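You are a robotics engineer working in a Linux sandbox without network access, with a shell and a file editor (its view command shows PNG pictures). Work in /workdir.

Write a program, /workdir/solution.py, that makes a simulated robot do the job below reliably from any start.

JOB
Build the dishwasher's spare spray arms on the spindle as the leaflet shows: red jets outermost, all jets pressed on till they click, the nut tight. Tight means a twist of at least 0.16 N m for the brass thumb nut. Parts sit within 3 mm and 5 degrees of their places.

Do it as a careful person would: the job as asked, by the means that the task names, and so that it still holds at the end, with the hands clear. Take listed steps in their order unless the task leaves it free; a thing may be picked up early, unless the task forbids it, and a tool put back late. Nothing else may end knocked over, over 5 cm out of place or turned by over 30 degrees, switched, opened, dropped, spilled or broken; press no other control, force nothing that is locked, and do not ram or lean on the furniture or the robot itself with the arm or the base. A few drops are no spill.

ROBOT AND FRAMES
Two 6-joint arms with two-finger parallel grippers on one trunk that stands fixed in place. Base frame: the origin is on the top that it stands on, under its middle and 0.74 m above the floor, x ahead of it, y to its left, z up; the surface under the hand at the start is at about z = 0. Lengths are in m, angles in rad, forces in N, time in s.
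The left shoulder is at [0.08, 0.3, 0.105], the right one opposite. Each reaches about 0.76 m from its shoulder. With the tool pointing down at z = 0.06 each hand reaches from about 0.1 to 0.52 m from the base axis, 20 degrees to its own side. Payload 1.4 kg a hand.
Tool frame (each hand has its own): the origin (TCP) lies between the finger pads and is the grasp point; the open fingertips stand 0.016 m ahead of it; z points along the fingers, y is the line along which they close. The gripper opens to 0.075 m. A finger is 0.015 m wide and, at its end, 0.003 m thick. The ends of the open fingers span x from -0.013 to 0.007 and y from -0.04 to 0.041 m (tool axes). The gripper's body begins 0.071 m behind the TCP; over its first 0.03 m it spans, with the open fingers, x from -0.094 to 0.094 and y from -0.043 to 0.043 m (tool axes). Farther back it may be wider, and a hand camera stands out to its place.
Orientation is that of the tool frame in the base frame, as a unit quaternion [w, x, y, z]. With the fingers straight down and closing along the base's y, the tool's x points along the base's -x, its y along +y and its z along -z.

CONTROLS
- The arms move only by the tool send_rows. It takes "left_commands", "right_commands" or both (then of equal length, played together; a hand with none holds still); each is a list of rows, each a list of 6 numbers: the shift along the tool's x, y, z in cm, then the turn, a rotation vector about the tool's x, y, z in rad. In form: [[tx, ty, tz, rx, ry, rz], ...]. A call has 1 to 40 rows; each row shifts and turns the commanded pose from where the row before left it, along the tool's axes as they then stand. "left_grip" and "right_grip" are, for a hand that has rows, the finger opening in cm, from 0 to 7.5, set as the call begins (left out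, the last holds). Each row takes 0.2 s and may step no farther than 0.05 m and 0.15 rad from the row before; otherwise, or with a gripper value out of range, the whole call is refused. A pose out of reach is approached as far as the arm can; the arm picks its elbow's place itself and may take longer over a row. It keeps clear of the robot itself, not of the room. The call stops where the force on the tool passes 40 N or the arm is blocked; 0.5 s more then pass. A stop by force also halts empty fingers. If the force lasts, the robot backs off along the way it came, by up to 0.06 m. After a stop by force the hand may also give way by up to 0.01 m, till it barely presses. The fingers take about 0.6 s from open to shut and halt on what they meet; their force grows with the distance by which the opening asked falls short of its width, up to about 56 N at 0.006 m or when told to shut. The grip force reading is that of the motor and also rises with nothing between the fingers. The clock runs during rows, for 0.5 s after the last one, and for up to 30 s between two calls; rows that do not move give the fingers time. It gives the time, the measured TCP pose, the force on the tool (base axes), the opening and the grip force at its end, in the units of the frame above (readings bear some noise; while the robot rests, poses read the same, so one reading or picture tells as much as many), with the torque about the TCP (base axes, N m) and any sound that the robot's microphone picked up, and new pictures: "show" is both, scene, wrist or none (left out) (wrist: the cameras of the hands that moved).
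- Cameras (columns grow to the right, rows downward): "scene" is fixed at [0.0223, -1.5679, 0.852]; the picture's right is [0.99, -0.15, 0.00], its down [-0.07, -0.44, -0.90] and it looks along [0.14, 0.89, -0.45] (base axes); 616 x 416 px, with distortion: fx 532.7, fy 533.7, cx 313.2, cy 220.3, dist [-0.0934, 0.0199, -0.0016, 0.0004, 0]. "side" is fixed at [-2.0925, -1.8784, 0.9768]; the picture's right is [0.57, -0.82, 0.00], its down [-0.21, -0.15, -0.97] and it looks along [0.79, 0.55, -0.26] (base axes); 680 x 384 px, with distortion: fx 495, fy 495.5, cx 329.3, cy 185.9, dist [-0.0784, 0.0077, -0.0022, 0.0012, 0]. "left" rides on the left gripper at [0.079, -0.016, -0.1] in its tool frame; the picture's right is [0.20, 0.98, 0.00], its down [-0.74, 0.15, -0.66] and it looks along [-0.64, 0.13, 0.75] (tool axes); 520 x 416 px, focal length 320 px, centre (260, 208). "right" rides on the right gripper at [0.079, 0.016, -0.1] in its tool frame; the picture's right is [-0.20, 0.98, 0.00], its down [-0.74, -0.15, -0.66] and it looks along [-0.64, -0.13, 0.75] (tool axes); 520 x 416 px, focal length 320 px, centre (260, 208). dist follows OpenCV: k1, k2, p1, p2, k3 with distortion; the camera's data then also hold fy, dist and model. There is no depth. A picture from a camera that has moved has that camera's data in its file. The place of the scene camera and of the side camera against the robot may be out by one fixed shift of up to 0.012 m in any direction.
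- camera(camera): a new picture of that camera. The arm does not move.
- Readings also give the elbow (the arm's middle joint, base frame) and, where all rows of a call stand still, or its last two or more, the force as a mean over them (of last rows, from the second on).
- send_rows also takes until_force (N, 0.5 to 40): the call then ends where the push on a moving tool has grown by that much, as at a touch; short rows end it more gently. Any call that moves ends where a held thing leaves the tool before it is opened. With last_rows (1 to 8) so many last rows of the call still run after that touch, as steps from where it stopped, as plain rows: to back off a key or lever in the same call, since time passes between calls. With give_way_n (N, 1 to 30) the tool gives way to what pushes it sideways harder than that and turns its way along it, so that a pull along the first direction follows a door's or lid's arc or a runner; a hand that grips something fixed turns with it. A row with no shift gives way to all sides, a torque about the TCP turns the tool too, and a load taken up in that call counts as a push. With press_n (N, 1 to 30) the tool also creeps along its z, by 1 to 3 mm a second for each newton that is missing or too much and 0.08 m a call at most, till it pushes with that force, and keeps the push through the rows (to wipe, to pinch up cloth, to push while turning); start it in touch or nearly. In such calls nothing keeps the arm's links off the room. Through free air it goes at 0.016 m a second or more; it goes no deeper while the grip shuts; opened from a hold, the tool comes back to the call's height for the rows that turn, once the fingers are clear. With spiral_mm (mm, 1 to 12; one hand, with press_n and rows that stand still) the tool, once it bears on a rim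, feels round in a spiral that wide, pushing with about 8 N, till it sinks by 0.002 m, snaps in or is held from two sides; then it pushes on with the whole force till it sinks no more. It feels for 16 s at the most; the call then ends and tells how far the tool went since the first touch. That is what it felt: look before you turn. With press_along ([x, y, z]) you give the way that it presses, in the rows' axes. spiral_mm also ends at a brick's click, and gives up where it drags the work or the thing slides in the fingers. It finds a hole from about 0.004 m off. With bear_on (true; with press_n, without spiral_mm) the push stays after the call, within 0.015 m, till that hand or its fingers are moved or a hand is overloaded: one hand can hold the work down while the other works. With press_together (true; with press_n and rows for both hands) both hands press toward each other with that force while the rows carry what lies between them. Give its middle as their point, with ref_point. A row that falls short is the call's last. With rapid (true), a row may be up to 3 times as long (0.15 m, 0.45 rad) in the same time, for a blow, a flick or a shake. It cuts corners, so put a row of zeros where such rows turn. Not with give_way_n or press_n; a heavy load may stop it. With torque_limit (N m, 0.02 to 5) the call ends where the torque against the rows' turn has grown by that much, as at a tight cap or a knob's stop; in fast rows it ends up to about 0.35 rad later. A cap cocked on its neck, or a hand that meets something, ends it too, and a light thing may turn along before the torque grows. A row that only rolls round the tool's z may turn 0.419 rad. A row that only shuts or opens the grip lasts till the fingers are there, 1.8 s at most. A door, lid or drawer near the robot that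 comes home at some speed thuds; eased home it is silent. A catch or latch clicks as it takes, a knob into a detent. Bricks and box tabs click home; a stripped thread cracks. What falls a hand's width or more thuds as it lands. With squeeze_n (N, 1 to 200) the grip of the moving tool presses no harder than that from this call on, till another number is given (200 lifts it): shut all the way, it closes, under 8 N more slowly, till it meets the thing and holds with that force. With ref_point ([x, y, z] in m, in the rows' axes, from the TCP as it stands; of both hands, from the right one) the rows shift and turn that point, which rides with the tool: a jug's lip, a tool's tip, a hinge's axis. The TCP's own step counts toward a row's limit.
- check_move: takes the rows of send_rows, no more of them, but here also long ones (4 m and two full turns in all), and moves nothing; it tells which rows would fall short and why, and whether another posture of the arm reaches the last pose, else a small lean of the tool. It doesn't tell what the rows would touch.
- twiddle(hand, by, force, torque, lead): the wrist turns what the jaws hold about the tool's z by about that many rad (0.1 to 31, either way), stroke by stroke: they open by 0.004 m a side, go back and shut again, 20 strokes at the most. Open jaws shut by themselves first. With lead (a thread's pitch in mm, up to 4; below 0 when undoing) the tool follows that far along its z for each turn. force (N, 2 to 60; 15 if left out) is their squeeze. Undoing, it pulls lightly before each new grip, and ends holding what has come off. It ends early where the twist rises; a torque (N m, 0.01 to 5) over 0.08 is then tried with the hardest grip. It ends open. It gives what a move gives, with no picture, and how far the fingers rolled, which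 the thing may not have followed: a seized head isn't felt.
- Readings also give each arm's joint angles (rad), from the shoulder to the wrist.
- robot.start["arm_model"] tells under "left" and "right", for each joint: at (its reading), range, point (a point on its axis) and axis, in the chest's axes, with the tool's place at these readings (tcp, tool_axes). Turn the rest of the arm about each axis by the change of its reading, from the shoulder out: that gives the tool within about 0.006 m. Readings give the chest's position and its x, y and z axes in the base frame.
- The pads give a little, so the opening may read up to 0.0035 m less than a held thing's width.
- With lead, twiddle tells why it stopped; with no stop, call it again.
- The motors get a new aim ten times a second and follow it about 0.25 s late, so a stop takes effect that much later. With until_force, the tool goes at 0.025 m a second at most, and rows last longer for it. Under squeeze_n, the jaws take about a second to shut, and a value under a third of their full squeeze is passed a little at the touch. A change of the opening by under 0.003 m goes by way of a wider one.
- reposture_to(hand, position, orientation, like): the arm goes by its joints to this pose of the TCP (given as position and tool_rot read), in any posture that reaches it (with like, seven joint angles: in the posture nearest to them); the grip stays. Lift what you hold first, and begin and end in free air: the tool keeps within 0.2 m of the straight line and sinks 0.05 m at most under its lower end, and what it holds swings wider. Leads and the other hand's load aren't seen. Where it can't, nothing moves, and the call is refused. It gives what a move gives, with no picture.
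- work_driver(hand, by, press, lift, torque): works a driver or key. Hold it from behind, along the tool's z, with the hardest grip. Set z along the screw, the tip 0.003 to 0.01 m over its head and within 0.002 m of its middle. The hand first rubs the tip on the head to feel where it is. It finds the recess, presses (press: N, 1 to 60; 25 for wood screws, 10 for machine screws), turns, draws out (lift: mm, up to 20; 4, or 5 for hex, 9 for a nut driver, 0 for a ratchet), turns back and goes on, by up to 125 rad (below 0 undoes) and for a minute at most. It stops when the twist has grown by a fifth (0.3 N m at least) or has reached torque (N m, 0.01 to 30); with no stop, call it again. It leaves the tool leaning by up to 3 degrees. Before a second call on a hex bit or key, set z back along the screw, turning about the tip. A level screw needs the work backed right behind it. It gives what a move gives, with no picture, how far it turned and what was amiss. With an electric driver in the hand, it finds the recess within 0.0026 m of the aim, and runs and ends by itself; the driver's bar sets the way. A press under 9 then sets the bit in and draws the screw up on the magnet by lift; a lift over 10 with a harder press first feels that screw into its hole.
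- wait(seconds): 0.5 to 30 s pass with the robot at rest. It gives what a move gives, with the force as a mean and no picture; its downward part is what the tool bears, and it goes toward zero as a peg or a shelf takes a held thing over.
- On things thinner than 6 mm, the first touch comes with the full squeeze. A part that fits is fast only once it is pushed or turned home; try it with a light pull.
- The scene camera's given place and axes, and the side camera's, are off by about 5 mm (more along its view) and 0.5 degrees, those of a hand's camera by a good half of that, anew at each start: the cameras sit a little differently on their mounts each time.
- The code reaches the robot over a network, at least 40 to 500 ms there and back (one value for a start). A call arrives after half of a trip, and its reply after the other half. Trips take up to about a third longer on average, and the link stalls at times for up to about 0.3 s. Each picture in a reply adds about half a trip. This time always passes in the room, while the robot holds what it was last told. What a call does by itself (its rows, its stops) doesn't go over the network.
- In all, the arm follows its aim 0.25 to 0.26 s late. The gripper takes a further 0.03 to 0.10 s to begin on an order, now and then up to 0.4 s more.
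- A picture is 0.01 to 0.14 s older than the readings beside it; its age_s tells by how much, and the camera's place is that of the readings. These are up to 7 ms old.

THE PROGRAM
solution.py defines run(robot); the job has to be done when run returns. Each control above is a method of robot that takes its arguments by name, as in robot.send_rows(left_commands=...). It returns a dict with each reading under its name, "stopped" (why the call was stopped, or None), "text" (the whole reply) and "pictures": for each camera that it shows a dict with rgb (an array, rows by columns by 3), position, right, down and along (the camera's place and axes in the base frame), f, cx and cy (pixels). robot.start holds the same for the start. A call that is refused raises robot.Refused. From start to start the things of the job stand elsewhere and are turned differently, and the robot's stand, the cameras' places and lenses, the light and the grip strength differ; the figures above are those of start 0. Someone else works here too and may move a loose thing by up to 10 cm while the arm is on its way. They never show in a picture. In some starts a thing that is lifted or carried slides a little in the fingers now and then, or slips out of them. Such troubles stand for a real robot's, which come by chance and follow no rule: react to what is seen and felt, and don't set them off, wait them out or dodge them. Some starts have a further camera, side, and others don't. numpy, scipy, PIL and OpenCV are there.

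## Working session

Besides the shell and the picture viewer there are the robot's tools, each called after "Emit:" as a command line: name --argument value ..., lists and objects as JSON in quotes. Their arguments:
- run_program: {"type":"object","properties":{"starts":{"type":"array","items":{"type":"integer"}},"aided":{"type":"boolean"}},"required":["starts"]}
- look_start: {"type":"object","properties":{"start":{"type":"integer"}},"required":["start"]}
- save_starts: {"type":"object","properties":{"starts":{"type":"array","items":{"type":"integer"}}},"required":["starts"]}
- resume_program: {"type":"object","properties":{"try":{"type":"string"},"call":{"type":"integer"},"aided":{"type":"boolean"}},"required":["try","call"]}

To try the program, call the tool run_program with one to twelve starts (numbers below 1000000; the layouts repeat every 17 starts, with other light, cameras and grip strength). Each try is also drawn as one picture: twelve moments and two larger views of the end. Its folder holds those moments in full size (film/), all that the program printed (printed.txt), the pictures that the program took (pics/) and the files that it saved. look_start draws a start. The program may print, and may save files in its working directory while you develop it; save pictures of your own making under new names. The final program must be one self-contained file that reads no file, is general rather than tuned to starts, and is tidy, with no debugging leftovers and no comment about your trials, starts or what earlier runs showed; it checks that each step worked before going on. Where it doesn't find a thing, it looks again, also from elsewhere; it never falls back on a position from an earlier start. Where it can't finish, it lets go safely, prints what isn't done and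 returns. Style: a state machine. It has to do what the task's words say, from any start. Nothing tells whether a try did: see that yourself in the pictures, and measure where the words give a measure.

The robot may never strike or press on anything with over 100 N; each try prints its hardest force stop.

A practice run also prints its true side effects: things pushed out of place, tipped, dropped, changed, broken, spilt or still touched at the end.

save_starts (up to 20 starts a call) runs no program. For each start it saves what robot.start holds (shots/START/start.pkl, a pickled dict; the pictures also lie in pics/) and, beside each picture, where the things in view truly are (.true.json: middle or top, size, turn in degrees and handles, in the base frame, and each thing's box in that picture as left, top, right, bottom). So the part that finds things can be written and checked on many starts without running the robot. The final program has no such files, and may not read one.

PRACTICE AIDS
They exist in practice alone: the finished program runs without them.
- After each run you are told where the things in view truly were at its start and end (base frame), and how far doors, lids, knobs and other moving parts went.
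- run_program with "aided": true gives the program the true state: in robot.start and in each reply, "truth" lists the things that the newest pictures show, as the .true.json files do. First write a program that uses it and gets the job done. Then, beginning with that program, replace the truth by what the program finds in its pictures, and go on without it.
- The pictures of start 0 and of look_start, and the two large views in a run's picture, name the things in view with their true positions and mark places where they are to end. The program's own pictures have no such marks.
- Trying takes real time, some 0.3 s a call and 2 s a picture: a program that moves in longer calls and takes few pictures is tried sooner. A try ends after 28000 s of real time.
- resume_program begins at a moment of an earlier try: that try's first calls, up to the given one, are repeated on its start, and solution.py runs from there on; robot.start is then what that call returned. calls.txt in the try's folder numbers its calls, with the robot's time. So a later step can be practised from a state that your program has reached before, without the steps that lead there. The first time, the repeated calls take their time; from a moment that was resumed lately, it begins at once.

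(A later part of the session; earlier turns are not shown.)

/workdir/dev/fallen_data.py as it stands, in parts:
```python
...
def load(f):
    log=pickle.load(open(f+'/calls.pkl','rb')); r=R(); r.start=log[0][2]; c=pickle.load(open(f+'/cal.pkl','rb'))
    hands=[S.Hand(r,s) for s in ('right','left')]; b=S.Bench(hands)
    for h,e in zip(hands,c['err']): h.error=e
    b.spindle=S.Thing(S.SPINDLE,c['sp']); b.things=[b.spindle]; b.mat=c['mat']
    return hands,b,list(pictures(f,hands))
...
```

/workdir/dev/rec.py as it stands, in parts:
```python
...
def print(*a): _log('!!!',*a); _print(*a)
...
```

```bash
cd /workdir; python3 - <<'E'
import pickle,glob
for f in sorted(glob.glob('runs/03[4-7]_*/calls.pkl')):
    L=pickle.load(open(f,'rb'))
    for i,(n,kw,d) in enumerate(L):
        if isinstance(d,dict) and any('reach' in k for k in d):
            print(f,i,n,kw,{k:v for k,v in d.items() if 'reach' in k},d.get('stopped'), 'commanded pose is now' in d.get('text',''))
E
cat src/d_vision.py
```

```text
runs/036_start65/calls.pkl 157 send_rows {'squeeze_n': 200, 'left_grip': 5.779999999999999, 'left_commands': 4} {'left hand out of reach, approached as far as the arm can': "row 1 (row 1: the arm can't take that pose from this posture; short by 0.0 m and 0.07 rad)"} None False
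runs/037_start90/calls.pkl 684 send_rows {'squeeze_n': 200, 'right_grip': 4.539999999999999, 'right_commands': 4} {'right hand out of reach, approached as far as the arm can': "row 1 (row 1: the arm can't take that pose from this posture; short by 0.0 m and 0.052 rad)"} None False


# ---------------------------------------------------------------------------- finding things in a picture

# Where the top of a small part may point: up, down, or any level way.
ATTITUDES = np.vstack([UP, -UP, level(np.radians(np.arange(0, 360, 15)))])


def colour_masks(rgb):
    red, green, blue = np.moveaxis(rgb.astype(np.float32) + 4, -1, 0)
    return {BLUE: (blue > 1.25 * green) & (blue > 1.7 * red),
            RED: (red > 1.6 * green) & (red > 1.5 * blue),
            YELLOW: (green > 1.6 * blue) & (red > 0.95 * green) & (red < 1.6 * green),
            NUT: (green > 1.35 * blue) & (red > 0.9 * green) & (red < 1.7 * green),
            BUSH: (green < 80) & (green < 1.3 * red) & ~is_mat(rgb),
            RING: (green > 95) & ~is_mat(rgb)}


def is_mat(rgb):
    red, green, blue = np.moveaxis(rgb.astype(np.float32) + 4, -1, 0)
    return (green > 1.12 * red) & (green * green > 1.25 * red * blue) & (green > 0.95 * blue)


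def circle(centre, radius, axis=UP, count=32):
    """Points on a circle, and its tangents there."""
    first = unit(np.cross(axis, [0.0, 1.0, 0.0] if abs(axis[1]) < 0.9 else [1.0, 0.0, 0.0]))
    angles = np.linspace(0, 2 * np.pi, count, endpoint=False)[:, None]
    outward = np.cos(angles) * first + np.sin(angles) * np.cross(axis, first)
    return centre + radius * outward, np.cross(axis, outward)


def find_dot(shot, point, radius, reach):
    """The darkest dot of this radius within `reach` of a point: its pixel and its contrast."""
    pixel, scale = shot.project(point), shot.scale(point)
    blur = max(0.7, 0.62 * radius * scale * np.sqrt(shot.steepness(point)))
    half = int(reach * scale + 5 * blur + 3)
    if not shot.sees(pixel):
        return pixel, 0.0
    patch = cv2.getRectSubPix(shot.tones.max(2), (2 * half + 1,) * 2, tuple(pixel.tolist()))
    contrast = cv2.GaussianBlur(patch, (0, 0), 1.8 * blur) - cv2.GaussianBlur(patch, (0, 0), blur)
    rows, columns = np.mgrid[-half:half + 1, -half:half + 1]
    peaks = (contrast == cv2.dilate(contrast, None)) & (np.hypot(rows, columns) <= reach * scale + 1)
    if not peaks.any():
        return pixel, 0.0
    row, column = np.unravel_index(np.where(peaks, contrast, -9).argmax(), contrast.shape)
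    fine = [0.5 * (a - c) / min(a + c - 2 * b, -1e-9)
            for a, b, c in (contrast[row, column - 1:column + 2], contrast[row - 1:row + 2, column])]
    return pixel + [column - half, row - half] + fine, float(contrast[row, column])


def find_nipple(shot, arm, top):
    """The pixel of a nipple's top, a dark bore in a bright dome on a dark post; None if it isn't seen."""
    toward = shot.place - top
    rim = arm.nipple_radius * level(np.arctan2(toward[1], toward[0]) + np.array([-0.7, 0, 0.7]))
    probes = np.array([top + 0.1 * rim, top + 0.75 * rim - 0.0007 * UP, top + rim - 0.0045 * UP])
    steps = np.linspace(-0.004, 0.004, 41) * shot.scale(top)
    shifts = np.stack(np.meshgrid(steps, steps), -1).reshape(-1, 2)
    pixels = shot.project(probes)[:, :, None] + shifts
    grey = cv2.GaussianBlur(shot.tones.mean(2), (0, 0), 0.0003 * shot.scale(top))
    bore, dome, post = sample(grey, pixels).mean(1)
    score = np.sqrt(np.maximum(dome - bore, 0) * np.maximum(dome - post, 0)) * shot.sees(pixels[0, 1])
    return shot.project(top) + shifts[score.argmax()] if score.max() > 0.55 else None


def blobs(shot, kinds):
    """Patches in a small part's colour and of about its size: the kind, and its middle if it lies on the bench."""
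    (height, width), masks = shot.rgb.shape[:2], colour_masks(shot.rgb)
    for kind in kinds:
        mask = cv2.morphologyEx(masks[kind].astype(np.uint8), cv2.MORPH_CLOSE, np.ones((3, 3)))
        contours, family = cv2.findContours(mask, cv2.RETR_CCOMP, cv2.CHAIN_APPROX_NONE)
        for i, contour in enumerate(contours):
            if len(contour) < 20 or family[0, i, 3] >= 0:
                continue
            moments, pixels = cv2.moments(cv2.convexHull(contour)), contour[:, 0]
            if moments["m00"] < 40 or pixels.min() < 1 or (pixels.max(0) > [width - 2, height - 2]).any():
                continue
            middle = shot.at_height(np.array([moments["m10"], moments["m01"]]) / moments["m00"], 0.009)
            rims = [circle(middle + dz * UP, r * kind.radius, count=16)[0]
                    for r, dz in ((1, -0.007), (1, 0.005), (0.5, 0.008))]
            expected = cv2.contourArea(cv2.convexHull(np.float32(shot.project(np.vstack(rims)))))
            if shot.steepness(middle) > 0.4 and (0.6 if kind.is_jet else 0.25) < moments["m00"] / expected < 1.4 \
                    and cv2.contourArea(contour) > 0.75 * moments["m00"]:
                yield kind, middle


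def find_jets(shot):
    """Upright jets, by their colour and the dark orifice on top."""
    for kind, middle in blobs(shot, (BLUE, RED, YELLOW)):
        pixel, contrast = find_dot(shot, middle + 0.008 * UP, kind.hole, 0.004)
        if contrast > 0.04:
            yield kind, pixel


def girth(sections, heights):
    """The radius of a stack of cylinders at these heights. Cones bridge the gaps between them."""
    sections = np.array(sections)
    return np.interp(heights, np.maximum.accumulate(sections[:, 1:].ravel()), sections[:, 0].repeat(2), -1, -1)


def outline(shot, foot, sections, holes=(), axis=UP):
    """The visible edges of a stack of cylinders (radius, from, to): points and tangents."""
    across = unit(np.cross(axis, shot.place - foot))
    edges = [circle(foot + end * axis, hole, axis, 24) for hole, end in zip(holes, (0, sections[-1][2]))]
    for radius, low, high in sections:
        count = int(np.clip(radius * 2400, 16, 64))
        edges += [circle(foot + level_ * axis, radius, axis, count) for level_ in (low, high)]
        for side, level_ in product((-1, 1), np.arange(low + 0.002, high - 0.001, 0.003)):
            edges.append(([foot + level_ * axis + side * radius * across], [axis]))
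    points, tangents = (np.concatenate(part) for part in zip(*edges))
    toward = points[:, None] - foot + unit(shot.place - points)[:, None] * np.geomspace(0.001, 0.13, 24)[:, None]
    along = toward @ axis
    out = np.linalg.norm(toward - along[..., None] * axis, axis=-1)
    hidden = (out < girth(sections, along) - 2e-4).any(1)
    return points[~hidden], tangents[~hidden]


def trace(shot, points, tangents, anchor, reach, depth=0.06):
    """Shifts model edges onto the picture's edges, by up to `reach` across the line of sight and
    a share `depth` along it. Gives the anchor's new place and the share of the edges found."""
    pixels = shot.project(points)
    visible = shot.sees(pixels)
    if visible.mean() < 0.4:
        return anchor, 0.0
    points, tangents, pixels = points[visible], tangents[visible], pixels[visible]
    normals = unit(shot.project(points + 1e-4 * tangents) - pixels)[:, ::-1] * [1, -1]
    scale = shot.scale(anchor)
    moves = np.array([shot.axes[:, 0] / scale, shot.axes[:, 1] / scale, (anchor - shot.place) * depth / 3])
    gains = np.stack([((shot.project(points + move) - pixels) * normals).sum(1) for move in moves], 1)
    span = int(np.ceil(reach * scale))
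    width = int(1.5 * span + 3 * np.abs(gains[:, 2]).max()) + 3
    offsets = np.arange(-width, width + 0.1, 0.5)
    lines = pixels[:, None] + offsets[:, None] * normals[:, None]
    slope = np.linalg.norm(sample(shot.tones, lines + normals[:, None]) - sample(shot.tones, lines - normals[:, None]), axis=2)
    slope *= sample(cv2.erode(shot.clear, None, borderValue=0), lines)
    before, after = np.roll(slope, 1, 1), np.roll(slope, -1, 1)
    strength = ((slope >= before) & (slope > after)) * slope ** 2 / (slope ** 2 + 0.09 ** 2)
    places = offsets + 0.25 * (before - after) / np.minimum(before + after - 2 * slope, -1e-6)
    votes = cv2.GaussianBlur(strength, (9, 1), 1.6)
    steps = np.arange(-span, span + 1)
    trials = np.stack(np.meshgrid(steps, steps, np.arange(-3, 4)), -1).reshape(-1, 3)
    index = np.rint(2 * (trials @ gains.T + width)).astype(int).clip(0, len(offsets) - 1)
    shift = trials[votes[np.arange(len(points)), index].sum(1).argmax()].astype(float)
    for _ in range(4):
        miss = places - (gains @ shift)[:, None]
        weight = strength * np.exp(-0.5 * (miss / max(0.9, 0.0006 * scale)) ** 2)
        miss, weight = (np.take_along_axis(a, weight.argmax(1)[:, None], 1)[:, 0] for a in (miss, weight))
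        shift += np.linalg.solve(gains.T * weight @ gains + 0.05 * np.eye(3), gains.T @ (weight * miss))
    return anchor + shift @ moves, float(weight.mean())


def trace_part(shot, kind, top, reach, axis=UP, depth=0.06):
    """Fits a round part near where the middle of its top is thought to be."""
    if kind is SPINDLE:
        edges = outline(shot, top - 0.009 * UP, SPINDLE_SECTIONS[:2])
    else:
        edges = outline(shot, top - kind.height * axis, kind.sections, kind.holes, axis)
    return trace(shot, *edges, top, reach, depth)


def top_colour(shot, kind, top):
    pixels = shot.project(circle(top, (kind.radius + kind.hole) / 2)[0])
    colours = sample(shot.rgb, pixels[shot.sees(pixels)]).astype(float)
    middle = np.median(colours, 0)
    return middle, np.percentile(np.abs(colours - middle).max(1), 75) / (middle.mean() + 20)


def circle_kernels(radius):
    """Kernels that sum, round a circle, how well the edges run along it."""
    size = int(radius + 3)
    rows, columns = np.mgrid[-size:size + 1, -size:size + 1].astype(np.float32)
    ring = np.exp(-0.5 * ((np.hypot(rows, columns) - radius) / 0.7) ** 2)
    angle = 2 * np.arctan2(rows, columns)
    return ring * np.cos(angle) / ring.sum(), ring * np.sin(angle) / ring.sum()


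def round_candidates(shot, kinds, cell=0.0015, half=0.36, z=0.018):
    """Places where a view from above shows a part's two concentric circles."""
    ticks = np.arange(-half, half, cell)
    grid = np.stack(np.broadcast_arrays(shot.place[0] + ticks, shot.place[1] + ticks[:, None], z), -1)
    pixels = shot.project(grid)
    valid = (shot.sees(pixels) & (shot.steepness(grid) > 0.45)).astype(np.uint8)
    left, top, width, height = cv2.boundingRect(valid)
    if min(width, height) < 30:
        return
    grid, pixels, valid = (a[top:top + height, left:left + width] for a in (grid, pixels, valid))
    above = sample(shot.tones, pixels)
    dx, dy = cv2.Sobel(above, -1, 1, 0) / 4, cv2.Sobel(above, -1, 0, 1) / 4
    xx, yy, xy = ((a * b) @ np.ones(3, np.float32) for a, b in ((dx, dx), (dy, dy), (dx, dy)))
    gain = cv2.erode(valid, None) / (xx + yy + np.float32(0.12 ** 2))
    field_ = (xx - yy) * gain, 2 * xy * gain

    def roundness(radius):
        return sum(cv2.filter2D(f, -1, k) for f, k in zip(field_, circle_kernels(radius / cell)))

    for kind in kinds:
        top_z = kind.height + MAT
        zoom = (shot.place[2] - z) / (shot.place[2] - top_z)
        score = roundness(kind.radius * zoom)
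        if kind is not SPINDLE:
            score = np.sqrt(np.maximum(score, 0) * np.maximum(roundness(kind.hole * zoom), 0))
        rows, columns = np.nonzero((score == cv2.dilate(score, np.ones((15, 15)))) & (score > 0.3))
        for i in np.argsort(-score[rows, columns])[:3]:
            yield kind, shot.at_height(pixels[rows[i], columns[i]], top_z), score[rows[i], columns[i]]


def colour_fits(shot, kind, top, evenness):
    """Whether the top of what lies here has this part's colour."""
    if shot.sees(shot.project(circle(top, (kind.radius + kind.hole) / 2)[0])).mean() < 0.4:
        return False
    colour, spread = top_colour(shot, kind, top)
    red, green, blue = colour + 4
    if kind is NUT:
        return spread < 1.6 * evenness and 0.95 < red / green < 1.6 and blue < 0.92 * green
    darkest, brightest = kind.shades
    grey = colour.min() + 12 > 0.75 * colour.max()
    return grey and darkest < colour.mean() < brightest and spread < evenness * (2.5 if kind is SPINDLE else 1)


def bar_yaw(shot, kind, top, yaws):
    """Which of these turns about its hub puts an arm's long edges on the picture's, and how well."""
    distances = np.arange(kind.radius + 0.008, kind.half_length, 0.005)
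    along, across = level(yaws)[:, None], level(yaws + np.pi / 2)[:, None]
    middle = top - NIPPLE * UP + along * np.r_[-distances, distances][:, None]
    near = np.sign(((shot.place - middle) * across).sum(-1, keepdims=True)) * kind.half_top * across
    strengths, visible = [], True
    for edge in (middle + near, middle - near, middle + near - (kind.height - NIPPLE) * UP):
        pixels = shot.project(edge)
        normals = unit(shot.project(edge + 1e-4 * along) - pixels)[..., ::-1] * [1, -1]
        spacing = np.maximum(1.0, 0.0007 * shot.scale(edge))[..., None]
        tones = np.stack([sample(shot.tones, pixels + i * spacing * normals) for i in range(-2, 3)])
        slope = np.linalg.norm(tones[2:] - tones[:-2], axis=-1)
        slope = 0.7 * slope.max(0) + 0.3 * slope[1]
        strengths.append(slope ** 2 / (slope ** 2 + 0.15 ** 2))
        visible = visible & shot.sees(pixels + 3 * normals) & shot.sees(pixels - 3 * normals) & (shot.steepness(edge) > 0.3)
    first, second, third = (np.sum(a * visible, 1) / (visible.sum(1) + 5) for a in strengths)
    score = np.sqrt(second * (np.maximum(first, third) + first + third) / 3)
    best = score.argmax()
    offsets = wrap(yaws - yaws[best], np.pi)
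    weight = np.maximum(score - 0.85 * score[best], 1e-9) * (np.abs(offsets) < 0.07)
    return yaws[best] + weight @ offsets / weight.sum(), float(score[best])


def find_fingertips(shots):
    """Pixels of the two open fingertips, in what stays the same over one hand's pictures."""
    place, axes = shots[0].hand.mount
    local = (FINGERTIPS - place) @ axes
    tips = []
    for column, row in (local[:, :2] / local[:, 2:] * shots[0].focal + shots[0].centre - [32, 28]).astype(int):
        steady = np.percentile([s.rgb[row:row + 64, column:column + 64].mean(2) for s in shots], 70, axis=0)
        steady = cv2.resize(np.float32(steady), None, fx=4, fy=4, interpolation=cv2.INTER_CUBIC)
        dark = np.uint8(steady < (np.percentile(steady, 4) + np.percentile(steady[:128], 30)) / 2)
        count, labels, stats, _ = cv2.connectedComponentsWithStats(cv2.morphologyEx(dark, cv2.MORPH_OPEN, np.ones((5, 5))))
        if count < 2:
            return None
        finger = 1 + stats[1:, cv2.CC_STAT_AREA].argmax()
        top = stats[finger, cv2.CC_STAT_TOP]
        rows, columns = np.nonzero(labels[top:top + 12] == finger)
        tips.append([column + (columns.mean() + 0.5) / 4 - 0.5, row + (top + rows.mean() + 0.5) / 4 - 0.5])
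    return np.array(tips)


def find_round(shot, kind, top, expected=False):
    """A round part or an arm's hub near this place: its pixel, the fit's quality and its yaw.
    Of an expected part a good outline is proof enough, whatever shadows fall on it."""
    if not expected and not colour_fits(shot, kind, top, 0.3):
        return None
    fitted, quality = trace_part(shot, kind, top, 0.003)
    sure = expected and quality > 0.66
    if not sure and (quality < (0.52 if kind is SPINDLE else 0.57) or not colour_fits(shot, kind, fitted, 0.14)):
        return None
    pixel, yaw = shot.project(fitted), 0.0
    if kind.is_arm or kind is RING:
        yaw, bar = bar_yaw(shot, kind if kind.is_arm else THIN, shot.at_height(pixel, top[2]), np.radians(np.arange(180)))
        if (bar > (0.33 if sure and kind.is_arm else 0.47)) != kind.is_arm:
            return None
    return pixel, quality, yaw * kind.is_arm


def likeness(kind, axis, middle, rays, cell):
    """Pictures of a part and of the ground round it, along these rays from the origin. Whatever
    the light and the colours, some sum of them is close to the real picture."""
    count = int(2 * np.hypot(kind.radius, kind.height / 2) / cell) + 1
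    offsets = rays[:, :, None] * (np.linalg.norm(middle) + np.arange(-count, count + 1)[:, None] * cell / 2) - middle
    along = offsets @ axis
    out = np.sqrt(np.maximum((offsets * offsets).sum(-1) - along * along, 0))
    inside = out < girth(kind.sections, along + kind.height / 2)
    solid, first = inside.any(2, keepdims=True), inside.argmax(2)[..., None]
    hole = solid & (np.take_along_axis(out, first, 2) < np.where(np.take_along_axis(along, first, 2) < 0, *kind.holes))
    slopes = np.gradient(cv2.GaussianBlur(np.where(solid, first, count) / 2, (0, 0), 0.6))
    normals = unit(np.dstack([*slopes, np.ones(solid.shape)]))
    return np.dstack([solid - 0.7 * hole, normals * (solid & ~hole), ~solid * rays])


def find_attitude(shot, kind, middle, believed):
    """Which way a small part's top points, by its outline and its shading, and where its middle is.
    The longer the vector `believed`, the more it takes to find another way. None if no such part is here."""
    cell = np.hypot(kind.radius, kind.height / 2) / 13
    ticks = np.arange(-16, 17) * cell * shot.scale(middle)
    pixels = shot.project(middle) + np.dstack(np.meshgrid(ticks, ticks))
    patch = cv2.GaussianBlur(sample(shot.rgb, pixels).astype(float), (0, 0), 0.7).reshape(-1, 3)
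    rays, blur = unit(shot.ray(pixels)), np.hypot(0.7, 0.8 / (shot.scale(middle) * cell))
    fits = []
    for axis in ATTITUDES:
        top, quality = trace_part(shot, kind, middle + kind.height / 2 * axis, 0.004, axis, 0.03)
        fitted = top - kind.height / 2 * axis
        pictures = cv2.GaussianBlur(likeness(kind, axis, fitted - shot.place, rays, cell), (0, 0), blur).reshape(len(patch), -1)
        rest = patch - pictures @ np.linalg.lstsq(pictures, patch, rcond=None)[0]
        unexplained = (rest.var(0).sum() + 1) / (patch.var(0).sum() + 1)
        cost = np.log(unexplained) - 5 * quality - (axis @ believed) * (axis @ unit(believed) > 0.9)
        fits.append((cost, (axis, fitted) if quality > 0.55 and unexplained < 0.45 else None))
    return min(fits, key=lambda fit: fit[0])[1]
```

```bash
cd /workdir; cat src/e_bench.py
```

```text
# ---------------------------------------------------------------------------- the map of the bench

# The work place, measured from the spindle: the leaflet on its easel, the wall, and the
# stretch of bench between the neighbouring kits.
LEAFLET_FOOT, LEAFLET_HALF_WIDTH, LEAFLET_HEIGHT, LEAFLET_LEAN = 0.149, 0.213, 0.27, np.radians(29)
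WALL = 0.355
OWN_STRETCH = (-0.535, 0.385)
# Their room, as blocks that are open to the back: front, right, left, height and lean of the front.
NEIGHBOURS = ((-0.18, 0.395, 9, 0.07, 0), (-0.14, 0.57, 9, 0.14, 0), (0.149, 0.51, 9, 0.27, LEAFLET_LEAN),
              (-0.3, -9, -0.56, 0.12, 0), (0.06, -9, -0.58, 0.27, LEAFLET_LEAN))
BENCH_GRID = np.array(list(product(np.arange(-0.36, 0.34, 0.02), np.arange(-0.52, 0.38, 0.02), [0.015])))
MAT_GRID = np.stack(np.meshgrid(np.arange(-125, 126), np.arange(-225, 226), 0, indexing="ij"), -1)[:, :, 0] * 0.002
PIXELS = 320                     # about the focal length: turns bearings into pixels


@dataclass(eq=False)
class Sighting:
    """The middle of a thing's top (or a point `lift` above it) in one picture."""
    kind: Kind
    hand: Hand
    joints: np.ndarray
    bearing: np.ndarray
    quality: float
    yaw: float = 0.0
    lift: float = 0.0

    @classmethod
    def of(cls, shot, kind, pixel, quality, yaw=0.0, lift=0.0):
        return cls(kind, shot.hand, shot.joints, (pixel - shot.centre) / shot.focal, quality, yaw, lift)

    def at_height(self, z):
        place, axes = self.hand.camera(self.joints)
        ray = axes @ [*self.bearing, 1]
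        return place + ray * (z - place[2]) / min(ray[2], -1e-3)


@dataclass(eq=False)
class Thing:
    """A loose part, or the spindle."""
    kind: Kind
    top: np.ndarray
    yaw: float = 0.0
    sightings: list = field(default_factory=list)
    misses: int = 0

    @property
    def foot(self):
        return self.top - self.kind.height * UP

    @property
    def middle(self):
        return self.top - self.kind.height / 2 * UP

    @property
    def attitude(self):
        """Where the part's own top points."""
        if not self.kind.fallen:
            return UP
        return level(self.yaw) if self.kind is ON_SIDE[self.kind.fallen] else -UP

    @property
    def present(self):
        return self.misses < min(2, len(self.sightings))

    @property
    def score(self):
        return sum(sighting.quality for sighting in self.sightings)

    def seen_in(self, joints):
        return any(sighting.joints is joints for sighting in self.sightings)

    def shows_at(self, shot, pixel):
        return np.linalg.norm(shot.at_height(pixel, self.top[2]) - self.top) < 0.004

    def corners(self):
        return part_corners(self.kind, self.foot, rotation(self.yaw * UP))

    def gap(self, other):
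        return np.linalg.norm(self.corners()[:, None] - other.corners(), axis=-1).min()

    def overlaps(self, other):
        least = 0.025 if self.kind is other.kind else 0.7 * (self.kind.radius + other.kind.radius)
        return np.linalg.norm((self.top - other.top)[:2]) < least


def part_corners(kind, foot, axes):
    """Points on a part's outside; `axes` has its bar's direction first and its axis last."""
    rim = kind.radius * level(np.linspace(0, 2 * np.pi, 12, endpoint=False))
    points = [rim, rim + kind.height * UP]
    if kind.is_arm:
        length = np.linspace(-kind.half_length, kind.half_length, 25)
        points.append(list(product(length, (-kind.half_width, kind.half_width), (0, kind.height))))
    return foot + np.concatenate(points) @ axes.T


class Bench:
    """Where everything is. Each picture also refines the calibration of the hand that took it."""

    def __init__(self, hands):
        self.hands = hands
        self.things = []
        self.fingertips = {}
        self.spindle = None
        self.mat = None
        self.stack = []          # the kinds that are on the spindle, from the lowest
        self.proud = 0.0         # how far the nut still stands above its seat
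        self.yaws = {}           # of the arms on the spindle
        self.jets = {}           # (arm, nipple): the kind of jet that is on it
        self.arms_seen = []      # the arms on the spindle that the last picture showed
        self.unseen = np.ones(len(BENCH_GRID))

    # -- what is known

    def axis(self, z):
        return np.array([*self.spindle.top[:2], z])

    def stack_sections(self):
        """The parts on the spindle as cylinders: radius, from, to."""
        feet = [kind.seat + self.proud * (kind is NUT) for kind in self.stack]
        return [(kind.radius, foot, foot + kind.height) for kind, foot in zip(self.stack, feet)]

    def nipple(self, arm, distance, yaw=None):
        """The top of a nipple of an arm on the spindle."""
        return self.axis(arm.seat + arm.height) + distance * level(self.yaws[arm] if yaw is None else yaw)

    def loose(self, kind=None):
        """The loose parts, the surest first. Of two that overlap, only the surer one counts."""
        kept = []
        for thing in sorted((t for t in self.things if t.present), key=lambda t: (t.misses, -t.score)):
            if not any(thing.overlaps(other) for other in kept):
                kept.append(thing)
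        return [t for t in kept if t.kind is not SPINDLE and kind in (None, t.kind)]

    def strike_off(self, thing):
        """A thing is gone from its place, and so are any doubles of it."""
        for other in self.things:
            if other.overlaps(thing) and other is not self.spindle:
                other.misses = np.inf

    def missing(self, kind):
        """How many of this kind are still to be built in."""
        return kind.count - (self.stack + list(self.jets.values())).count(kind)

    def astray(self, arm):
        """The turn that would bring an arm on the spindle to the leaflet's direction."""
        return wrap(WANTED_YAW[arm] - self.yaws[arm], np.pi)

    def foreseen(self, kind):
        """The bench as it should be when this kind's turn has come."""
        later = copy(self)
        earlier = PARTS[:PARTS.index(kind)]
        later.things = [thing for thing in self.things if thing.kind not in earlier]
        later.stack = [k for k in earlier if not k.is_jet]
        later.yaws = {k: self.yaws[k] + self.astray(k) if k in self.yaws else WANTED_YAW[k] for k in earlier if k.is_arm}
        later.jets = {**self.jets, **{place: k for k in earlier if k.is_jet for place in JET_PLACES[k]}}
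        return later

    def inside_mat(self, point):
        """How far this point lies within the mat, and the way across the nearest edge."""
        gaps = np.r_[point[:2] - self.mat[0], self.mat[1] - point[:2]]
        return gaps.min(), gaps.argmin() * np.pi / 2

    def leans(self, thing):
        """Whether a small part stands aslant, half on the mat's edge."""
        return not thing.kind.is_arm and -thing.kind.radius - 0.001 < self.inside_mat(thing.top)[0] < 0.0015

    def support(self, thing):
        """The height that a thing's foot should have where it lies, and the doubt of that."""
        if thing.kind is SPINDLE:
            return MAT, 0.0002
        if self.mat is None:
            return 0.002, 0.002
        if thing.kind.is_arm:
            ends = [self.inside_mat(thing.top + side * thing.kind.half_length * level(thing.yaw))[0] for side in (-1, 0, 1)]
            lies_on, lies_off = ends[1] > 0.004, max(ends) < -0.02
        else:
            inside = self.inside_mat(thing.top)[0]
            lies_on, lies_off = inside > 0.003, inside < -thing.kind.radius - 0.003
        return (MAT, 0.0003) if lies_on else (0.0, 0.0003) if lies_off else (0.002, 0.0012)

    # -- taking in pictures

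    def detect(self, shot, held=None, expected=None):
        """All sightings in one picture. It is left masked by what hides the bench."""
        shot.prepare()
        if held is not None:
            shot.hide(held)
        kinds, found, jets = [RING, WIDE, BUSH, THIN, NUT], [], list(find_jets(shot))
        if self.spindle is None:
            kinds.append(SPINDLE)
        else:
            found += self.sight_spindle(shot)
            self.track_arms(shot)
            self.hide_spindle(shot, 0.0)
            self.hide_arms_and_leaflet(shot)
            kinds = [kind for kind in kinds if kind not in self.stack]
        seeds = [(t.kind, t.top) for t in self.things if t.present and t.kind in kinds and shot.sees(shot.project(t.top))]
        for kind, top, _ in round_candidates(shot, kinds):
            if not any(k is kind and np.linalg.norm(shot.project(top) - shot.project(t)) < 3 for k, t in seeds):
                seeds.append((kind, top))
        fits = [(kind, find_round(shot, kind, top, expected is not None and top is expected.top)) for kind, top in seeds]
        taken = []
        for kind, (pixel, quality, yaw) in sorted(((k, f) for k, f in fits if f), key=lambda fit: -fit[1][1]):
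            if all(np.linalg.norm(pixel - other) > 10 for other in taken):
                taken.append(pixel)
                found.append(Sighting.of(shot, kind, pixel, quality, yaw))
        return found + [Sighting.of(shot, kind, pixel, 0.8) for kind, pixel in jets
                        if shot.sees(pixel) or expected is not None and expected.shows_at(shot, pixel)]

    def sight_fallen(self, shot, expected):
        """Sightings of small parts that have fallen over. A thing that doesn't lie as believed is struck off."""
        known = self.loose()
        suspects = [t for t in known if t.kind.fallen or t is expected and t.kind in ON_SIDE and not self.leans(t)]
        for kind, middle in blobs(shot, [kind for kind in ON_SIDE if len(self.loose(kind)) < self.missing(kind)]):
            new = Thing(kind, middle + kind.height / 2 * UP)
            if not any(new.overlaps(thing) for thing in known) and not self.leans(new):
                suspects.append(new)
        found = []
        for thing in suspects:
            part, rim = thing.kind.fallen or thing.kind, circle(thing.middle, thing.kind.radius)[0]
            if thing is not expected and not shot.shows(rim).all():
                continue
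            fit = find_attitude(shot, part, thing.middle, thing.attitude * (0.15 + 0.05 * min(len(thing.sightings), 5)))
            if fit is not None:
                (x, y, z), middle = fit
                kind = ON_SIDE[part] if z == 0 else UPTURNED.get(part, part) if z < 0 else part
                if kind is not thing.kind:
                    thing.misses = np.inf
                if kind.fallen:
                    top = shot.at_height(shot.project(middle), MAT + kind.height / 2) + kind.height / 2 * UP
                    found.append(Sighting.of(shot, kind, shot.project(top), 0.8, np.arctan2(y, x) * (z == 0)))
        return found

    def sight_spindle(self, shot):
        """The spindle, by its base or by the uppermost part on it."""
        sections = [*SPINDLE_SECTIONS[:2], *self.stack_sections()]
        points, tangents = outline(shot, self.axis(0), sections + [(0.0067, sections[-1][2], SHOULDER)])
        low, high = (0.0, 0.03) if not self.stack else (sections[-1][1] + 0.004, sections[-1][2] + 1e-4)
        chosen = (points[:, 2] > low) & (points[:, 2] < high)
        anchor = self.axis(0.012 if not self.stack else high)
        fitted, quality = trace(shot, points[chosen], tangents[chosen], anchor, 0.004, 0.02)
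        if quality < 0.55 or shot.steepness(anchor) < 0.4:
            return []
        return [Sighting.of(shot, SPINDLE, shot.project(fitted), quality, lift=anchor[2] - self.spindle.top[2])]

    def track_arms(self, shot):
        """The arms turn freely on the spindle, so every picture of them tells their yaw anew."""
        self.arms_seen = []
        for arm, yaw in reversed(self.yaws.items()):
            top = self.axis(arm.seat + arm.height)
            self.hide_spindle(shot, arm.seat + 0.001)
            for span in (10, 90):
                found, score = bar_yaw(shot, arm, top, yaw + np.radians(np.arange(-span, span, span / 90 + 0.2)))
                change = abs(found - yaw)
                apart = all(abs(wrap(found - other, np.pi)) > 0.3 for k, other in self.yaws.items() if k is not arm)
                plain = score > min(0.44 + 1.2 * change, 0.6) and (span == 10 or apart)
                if change < np.radians(span - 1) and (plain or score > 0.44 and self.jets_seen(shot, arm, found) > 1):
                    self.yaws[arm] = found
                    self.arms_seen.append(arm)
                    break

    def jets_seen(self, shot, arm, yaw):
        """How many of an arm's jets show their colour where this yaw has them."""
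        rings = [(kind, shot.project(circle(self.nipple(arm, distance, yaw), 0.6 * kind.radius)[0]))
                 for (owner, distance), kind in self.jets.items() if owner is arm]
        return sum(colour_masks(sample(shot.rgb, pixels))[kind].mean() > 0.7 for kind, pixels in rings)

    def hide_spindle(self, shot, above):
        """Masks the spindle and the hubs on it, from this height up."""
        for radius, low, high in [*SPINDLE_SECTIONS[1:], *self.stack_sections()]:
            if high > above:
                shot.hide(np.vstack([circle(self.axis(z), radius + 0.001, count=12)[0] for z in (max(low, above), high)]))

    def hide_arms_and_leaflet(self, shot):
        across, up = np.meshgrid(np.linspace(-1, 1, 9) * LEAFLET_HALF_WIDTH, np.linspace(0, LEAFLET_HEIGHT, 9))
        shot.hide(self.axis(0) + np.stack([LEAFLET_FOOT + up * np.tan(LEAFLET_LEAN), across, up], -1).reshape(-1, 3))
        for arm, yaw in self.yaws.items():
            corners = product(np.linspace(-1, 1, 13) * arm.half_length, np.array([-1, 1]) * (arm.half_top + 0.005),
                              (arm.seat, arm.seat + arm.height + 0.008))
            shot.hide(self.axis(0) + np.array(list(corners)) @ rotation(yaw * UP).T)

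    def note(self, sighting, gate):
        """Books a sighting with the nearest thing of its kind, or as a new thing."""
        if sighting.kind is SPINDLE and self.spindle is not None:
            self.spindle.sightings.append(sighting)
            return
        top = sighting.at_height(sighting.kind.height + 0.002)
        if self.spindle is not None:
            x, y, _ = top - self.spindle.top
            if x > WALL or not OWN_STRETCH[0] < y < OWN_STRETCH[1]:
                return
        near = [(np.linalg.norm(sighting.at_height(t.top[2]) - t.top), t) for t in self.things
                if t.kind is sighting.kind and t.misses < np.inf and not t.seen_in(sighting.joints)]
        distance, thing = min(near, key=lambda pair: pair[0], default=(np.inf, None))
        if distance > gate:
            thing = Thing(sighting.kind, top)
            self.things.append(thing)
        thing.sightings.append(sighting)
        thing.misses = 0
        thing.top[:2] += (sighting.at_height(thing.top[2]) - thing.top)[:2] / len(thing.sightings)
        yaws = np.array([s.yaw for s in thing.sightings[-9 if thing.kind.is_arm else -1:]])
        thing.yaw = yaws[::-1][np.abs(wrap(yaws[::-1, None] - yaws, np.pi)).sum(1).argmin()]

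    def observe(self, shot, held=None, expected=None):
        """Books what a picture shows, and what it should have shown but doesn't."""
        upright = self.detect(shot, held, expected)
        fallen = [] if self.mat is None else self.sight_fallen(shot, expected)
        for sighting in fallen + upright:
            top = sighting.at_height(0.015)
            if not any(f.kind.fallen is sighting.kind and np.linalg.norm(f.at_height(0.015) - top) < 0.025 for f in fallen):
                self.note(sighting, 0.003 + 0.009 * np.linalg.norm(top - shot.place) / max(shot.steepness(top), 0.3))
        for thing in self.loose():
            if shot.shows(circle(thing.top, thing.kind.radius + 0.01)[0]).all() and not thing.seen_in(shot.joints):
                thing.misses += 1
        self.unseen[shot.shows(self.axis(0) + BENCH_GRID)] *= 0.2

    def survey(self, shots):
        """Builds the map from the first pictures. True if they show the spindle."""
        for hand in self.hands:
            self.fingertips[hand] = find_fingertips([s for s in shots if s.hand is hand])
            if self.fingertips[hand] is not None:
                self.fingertips[hand] = (self.fingertips[hand] - shots[0].centre) / shots[0].focal
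        self.things, sightings = [], []
        for shot in shots:
            sightings += self.detect(shot)
            shot.forget()
        for gate, with_jets in ((0.09, False), (0.04, False), (0.02, True), (0.012, True), (0.008, True)):
            self.things = []
            for sighting in sorted(sightings, key=lambda s: -s.quality):
                if with_jets or not sighting.kind.is_jet:
                    self.note(sighting, gate)
            self.adjust(5, looseness=gate / 0.006)
        self.spindle = max((t for t in self.things if t.kind is SPINDLE), key=lambda t: t.score, default=None)
        if self.spindle is None or len(self.spindle.sightings) < 3:
            self.spindle = None
            return False
        self.things, self.spindle.sightings = [self.spindle], []
        votes = 0
        for shot in shots:
            self.observe(shot)
            votes = votes + self.mat_votes(shot)
            shot.forget()
        self.fit_mat(votes)
        self.adjust(4)
        return True

    def mat_votes(self, shot):
        points = self.axis(MAT) + MAT_GRID
        pixels = shot.project(points)
        return (shot.sees(pixels) & (shot.steepness(points) > 0.6)) * np.where(is_mat(sample(shot.rgb, pixels)), 3, -1)

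    def fit_mat(self, votes):
        """The mat's edges: going out from the spindle, where the votes for its colour end."""
        edges = []
        for profile in (votes[:, 75:-75].sum(1), votes[75:-75].sum(0)):
            middle = len(profile) // 2
            edges.append([-np.cumsum(profile[middle::-1]).argmax() - 0.5, np.cumsum(profile[middle:]).argmax() + 0.5])
        self.mat = self.spindle.top[:2] + 0.002 * np.array(edges).T

    # -- least squares over all sightings

    def hand_misfit(self, hand, error, joints, points, bearings):
        """How badly a calibration explains a hand's sightings (in pixels), its fingertips and its first pose."""
        place, axes = hand.camera(joints, error)
        local = np.einsum("ni,nij->nj", points - place, axes)
        misfit = PIXELS * (local[:, :2] / local[:, 2:] - bearings)
        home = hand.chain.home
        priors = [error / ERROR_SPREAD, (hand.pose(home + hand.bending(home), error)[0] - hand.chain.tcp) / 0.003]
        if self.fingertips.get(hand) is not None:
            mount, turn = hand.camera_in_tool(error)
            tips = (FINGERTIPS - mount) @ turn
            priors.append(2 * PIXELS * (tips[:, :2] / tips[:, 2:] - self.fingertips[hand]).ravel())
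        slopes = PIXELS * (axes[:, :, :2].swapaxes(1, 2) - local[:, :2, None] / local[:, 2:, None] * axes[:, None, :, 2])
        return misfit, np.concatenate(priors), slopes / local[:, 2:, None]

    def adjust(self, rounds, looseness=1.0):
        """Fits both hands' calibrations and all things' places to all sightings."""
        things, size = [t for t in self.things if t.sightings], len(ERROR_SPREAD)
        first = size * len(self.hands)
        for _ in range(rounds):
            normal, right = np.diag(np.r_[np.zeros(first), np.full(3 * len(things), 100.0)]), np.zeros(first + 3 * len(things))
            for i, thing in enumerate(things):
                height, doubt = self.support(thing)
                normal[first + 3 * i + 2, first + 3 * i + 2] += doubt ** -2
                right[first + 3 * i + 2] += (height - thing.foot[2]) * doubt ** -2
            for h, hand in enumerate(self.hands):
                own = [(i, s) for i, thing in enumerate(things) for s in thing.sightings if s.hand is hand]
                data = (np.reshape([s.joints for _, s in own], (-1, 6)),
                        np.reshape([things[i].top + s.lift * UP for i, s in own], (-1, 3)),
                        np.reshape([s.bearing for _, s in own], (-1, 2)))
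                misfit, priors, slopes = self.hand_misfit(hand, hand.error, *data)
                spread = looseness * np.array([0.6 if s.kind.is_jet else 1.0 for _, s in own])[:, None]
                weight = 1 / np.sqrt(spread ** 2 + 0.3 * (misfit ** 2).sum(1, keepdims=True))
                values = np.r_[(misfit * weight).ravel(), priors]
                matrix = np.zeros((len(values), len(right)))
                for j, nudge in enumerate(1e-6 * np.eye(size)):
                    other, other_priors, _ = self.hand_misfit(hand, hand.error + nudge, *data)
                    matrix[:, size * h + j] = 1e6 * (np.r_[(other * weight).ravel(), other_priors] - values)
                for n, (i, _) in enumerate(own):
                    matrix[2 * n:2 * n + 2, first + 3 * i:first + 3 * i + 3] = slopes[n] * weight[n]
                normal += matrix.T @ matrix
                right -= matrix.T @ values
            step = np.linalg.solve(normal, right)
            for h, hand in enumerate(self.hands):
                hand.error = hand.error + step[size * h:size * (h + 1)]
            for thing, shift in zip(things, step[first:].reshape(-1, 3)):
                thing.top = thing.top + shift
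```

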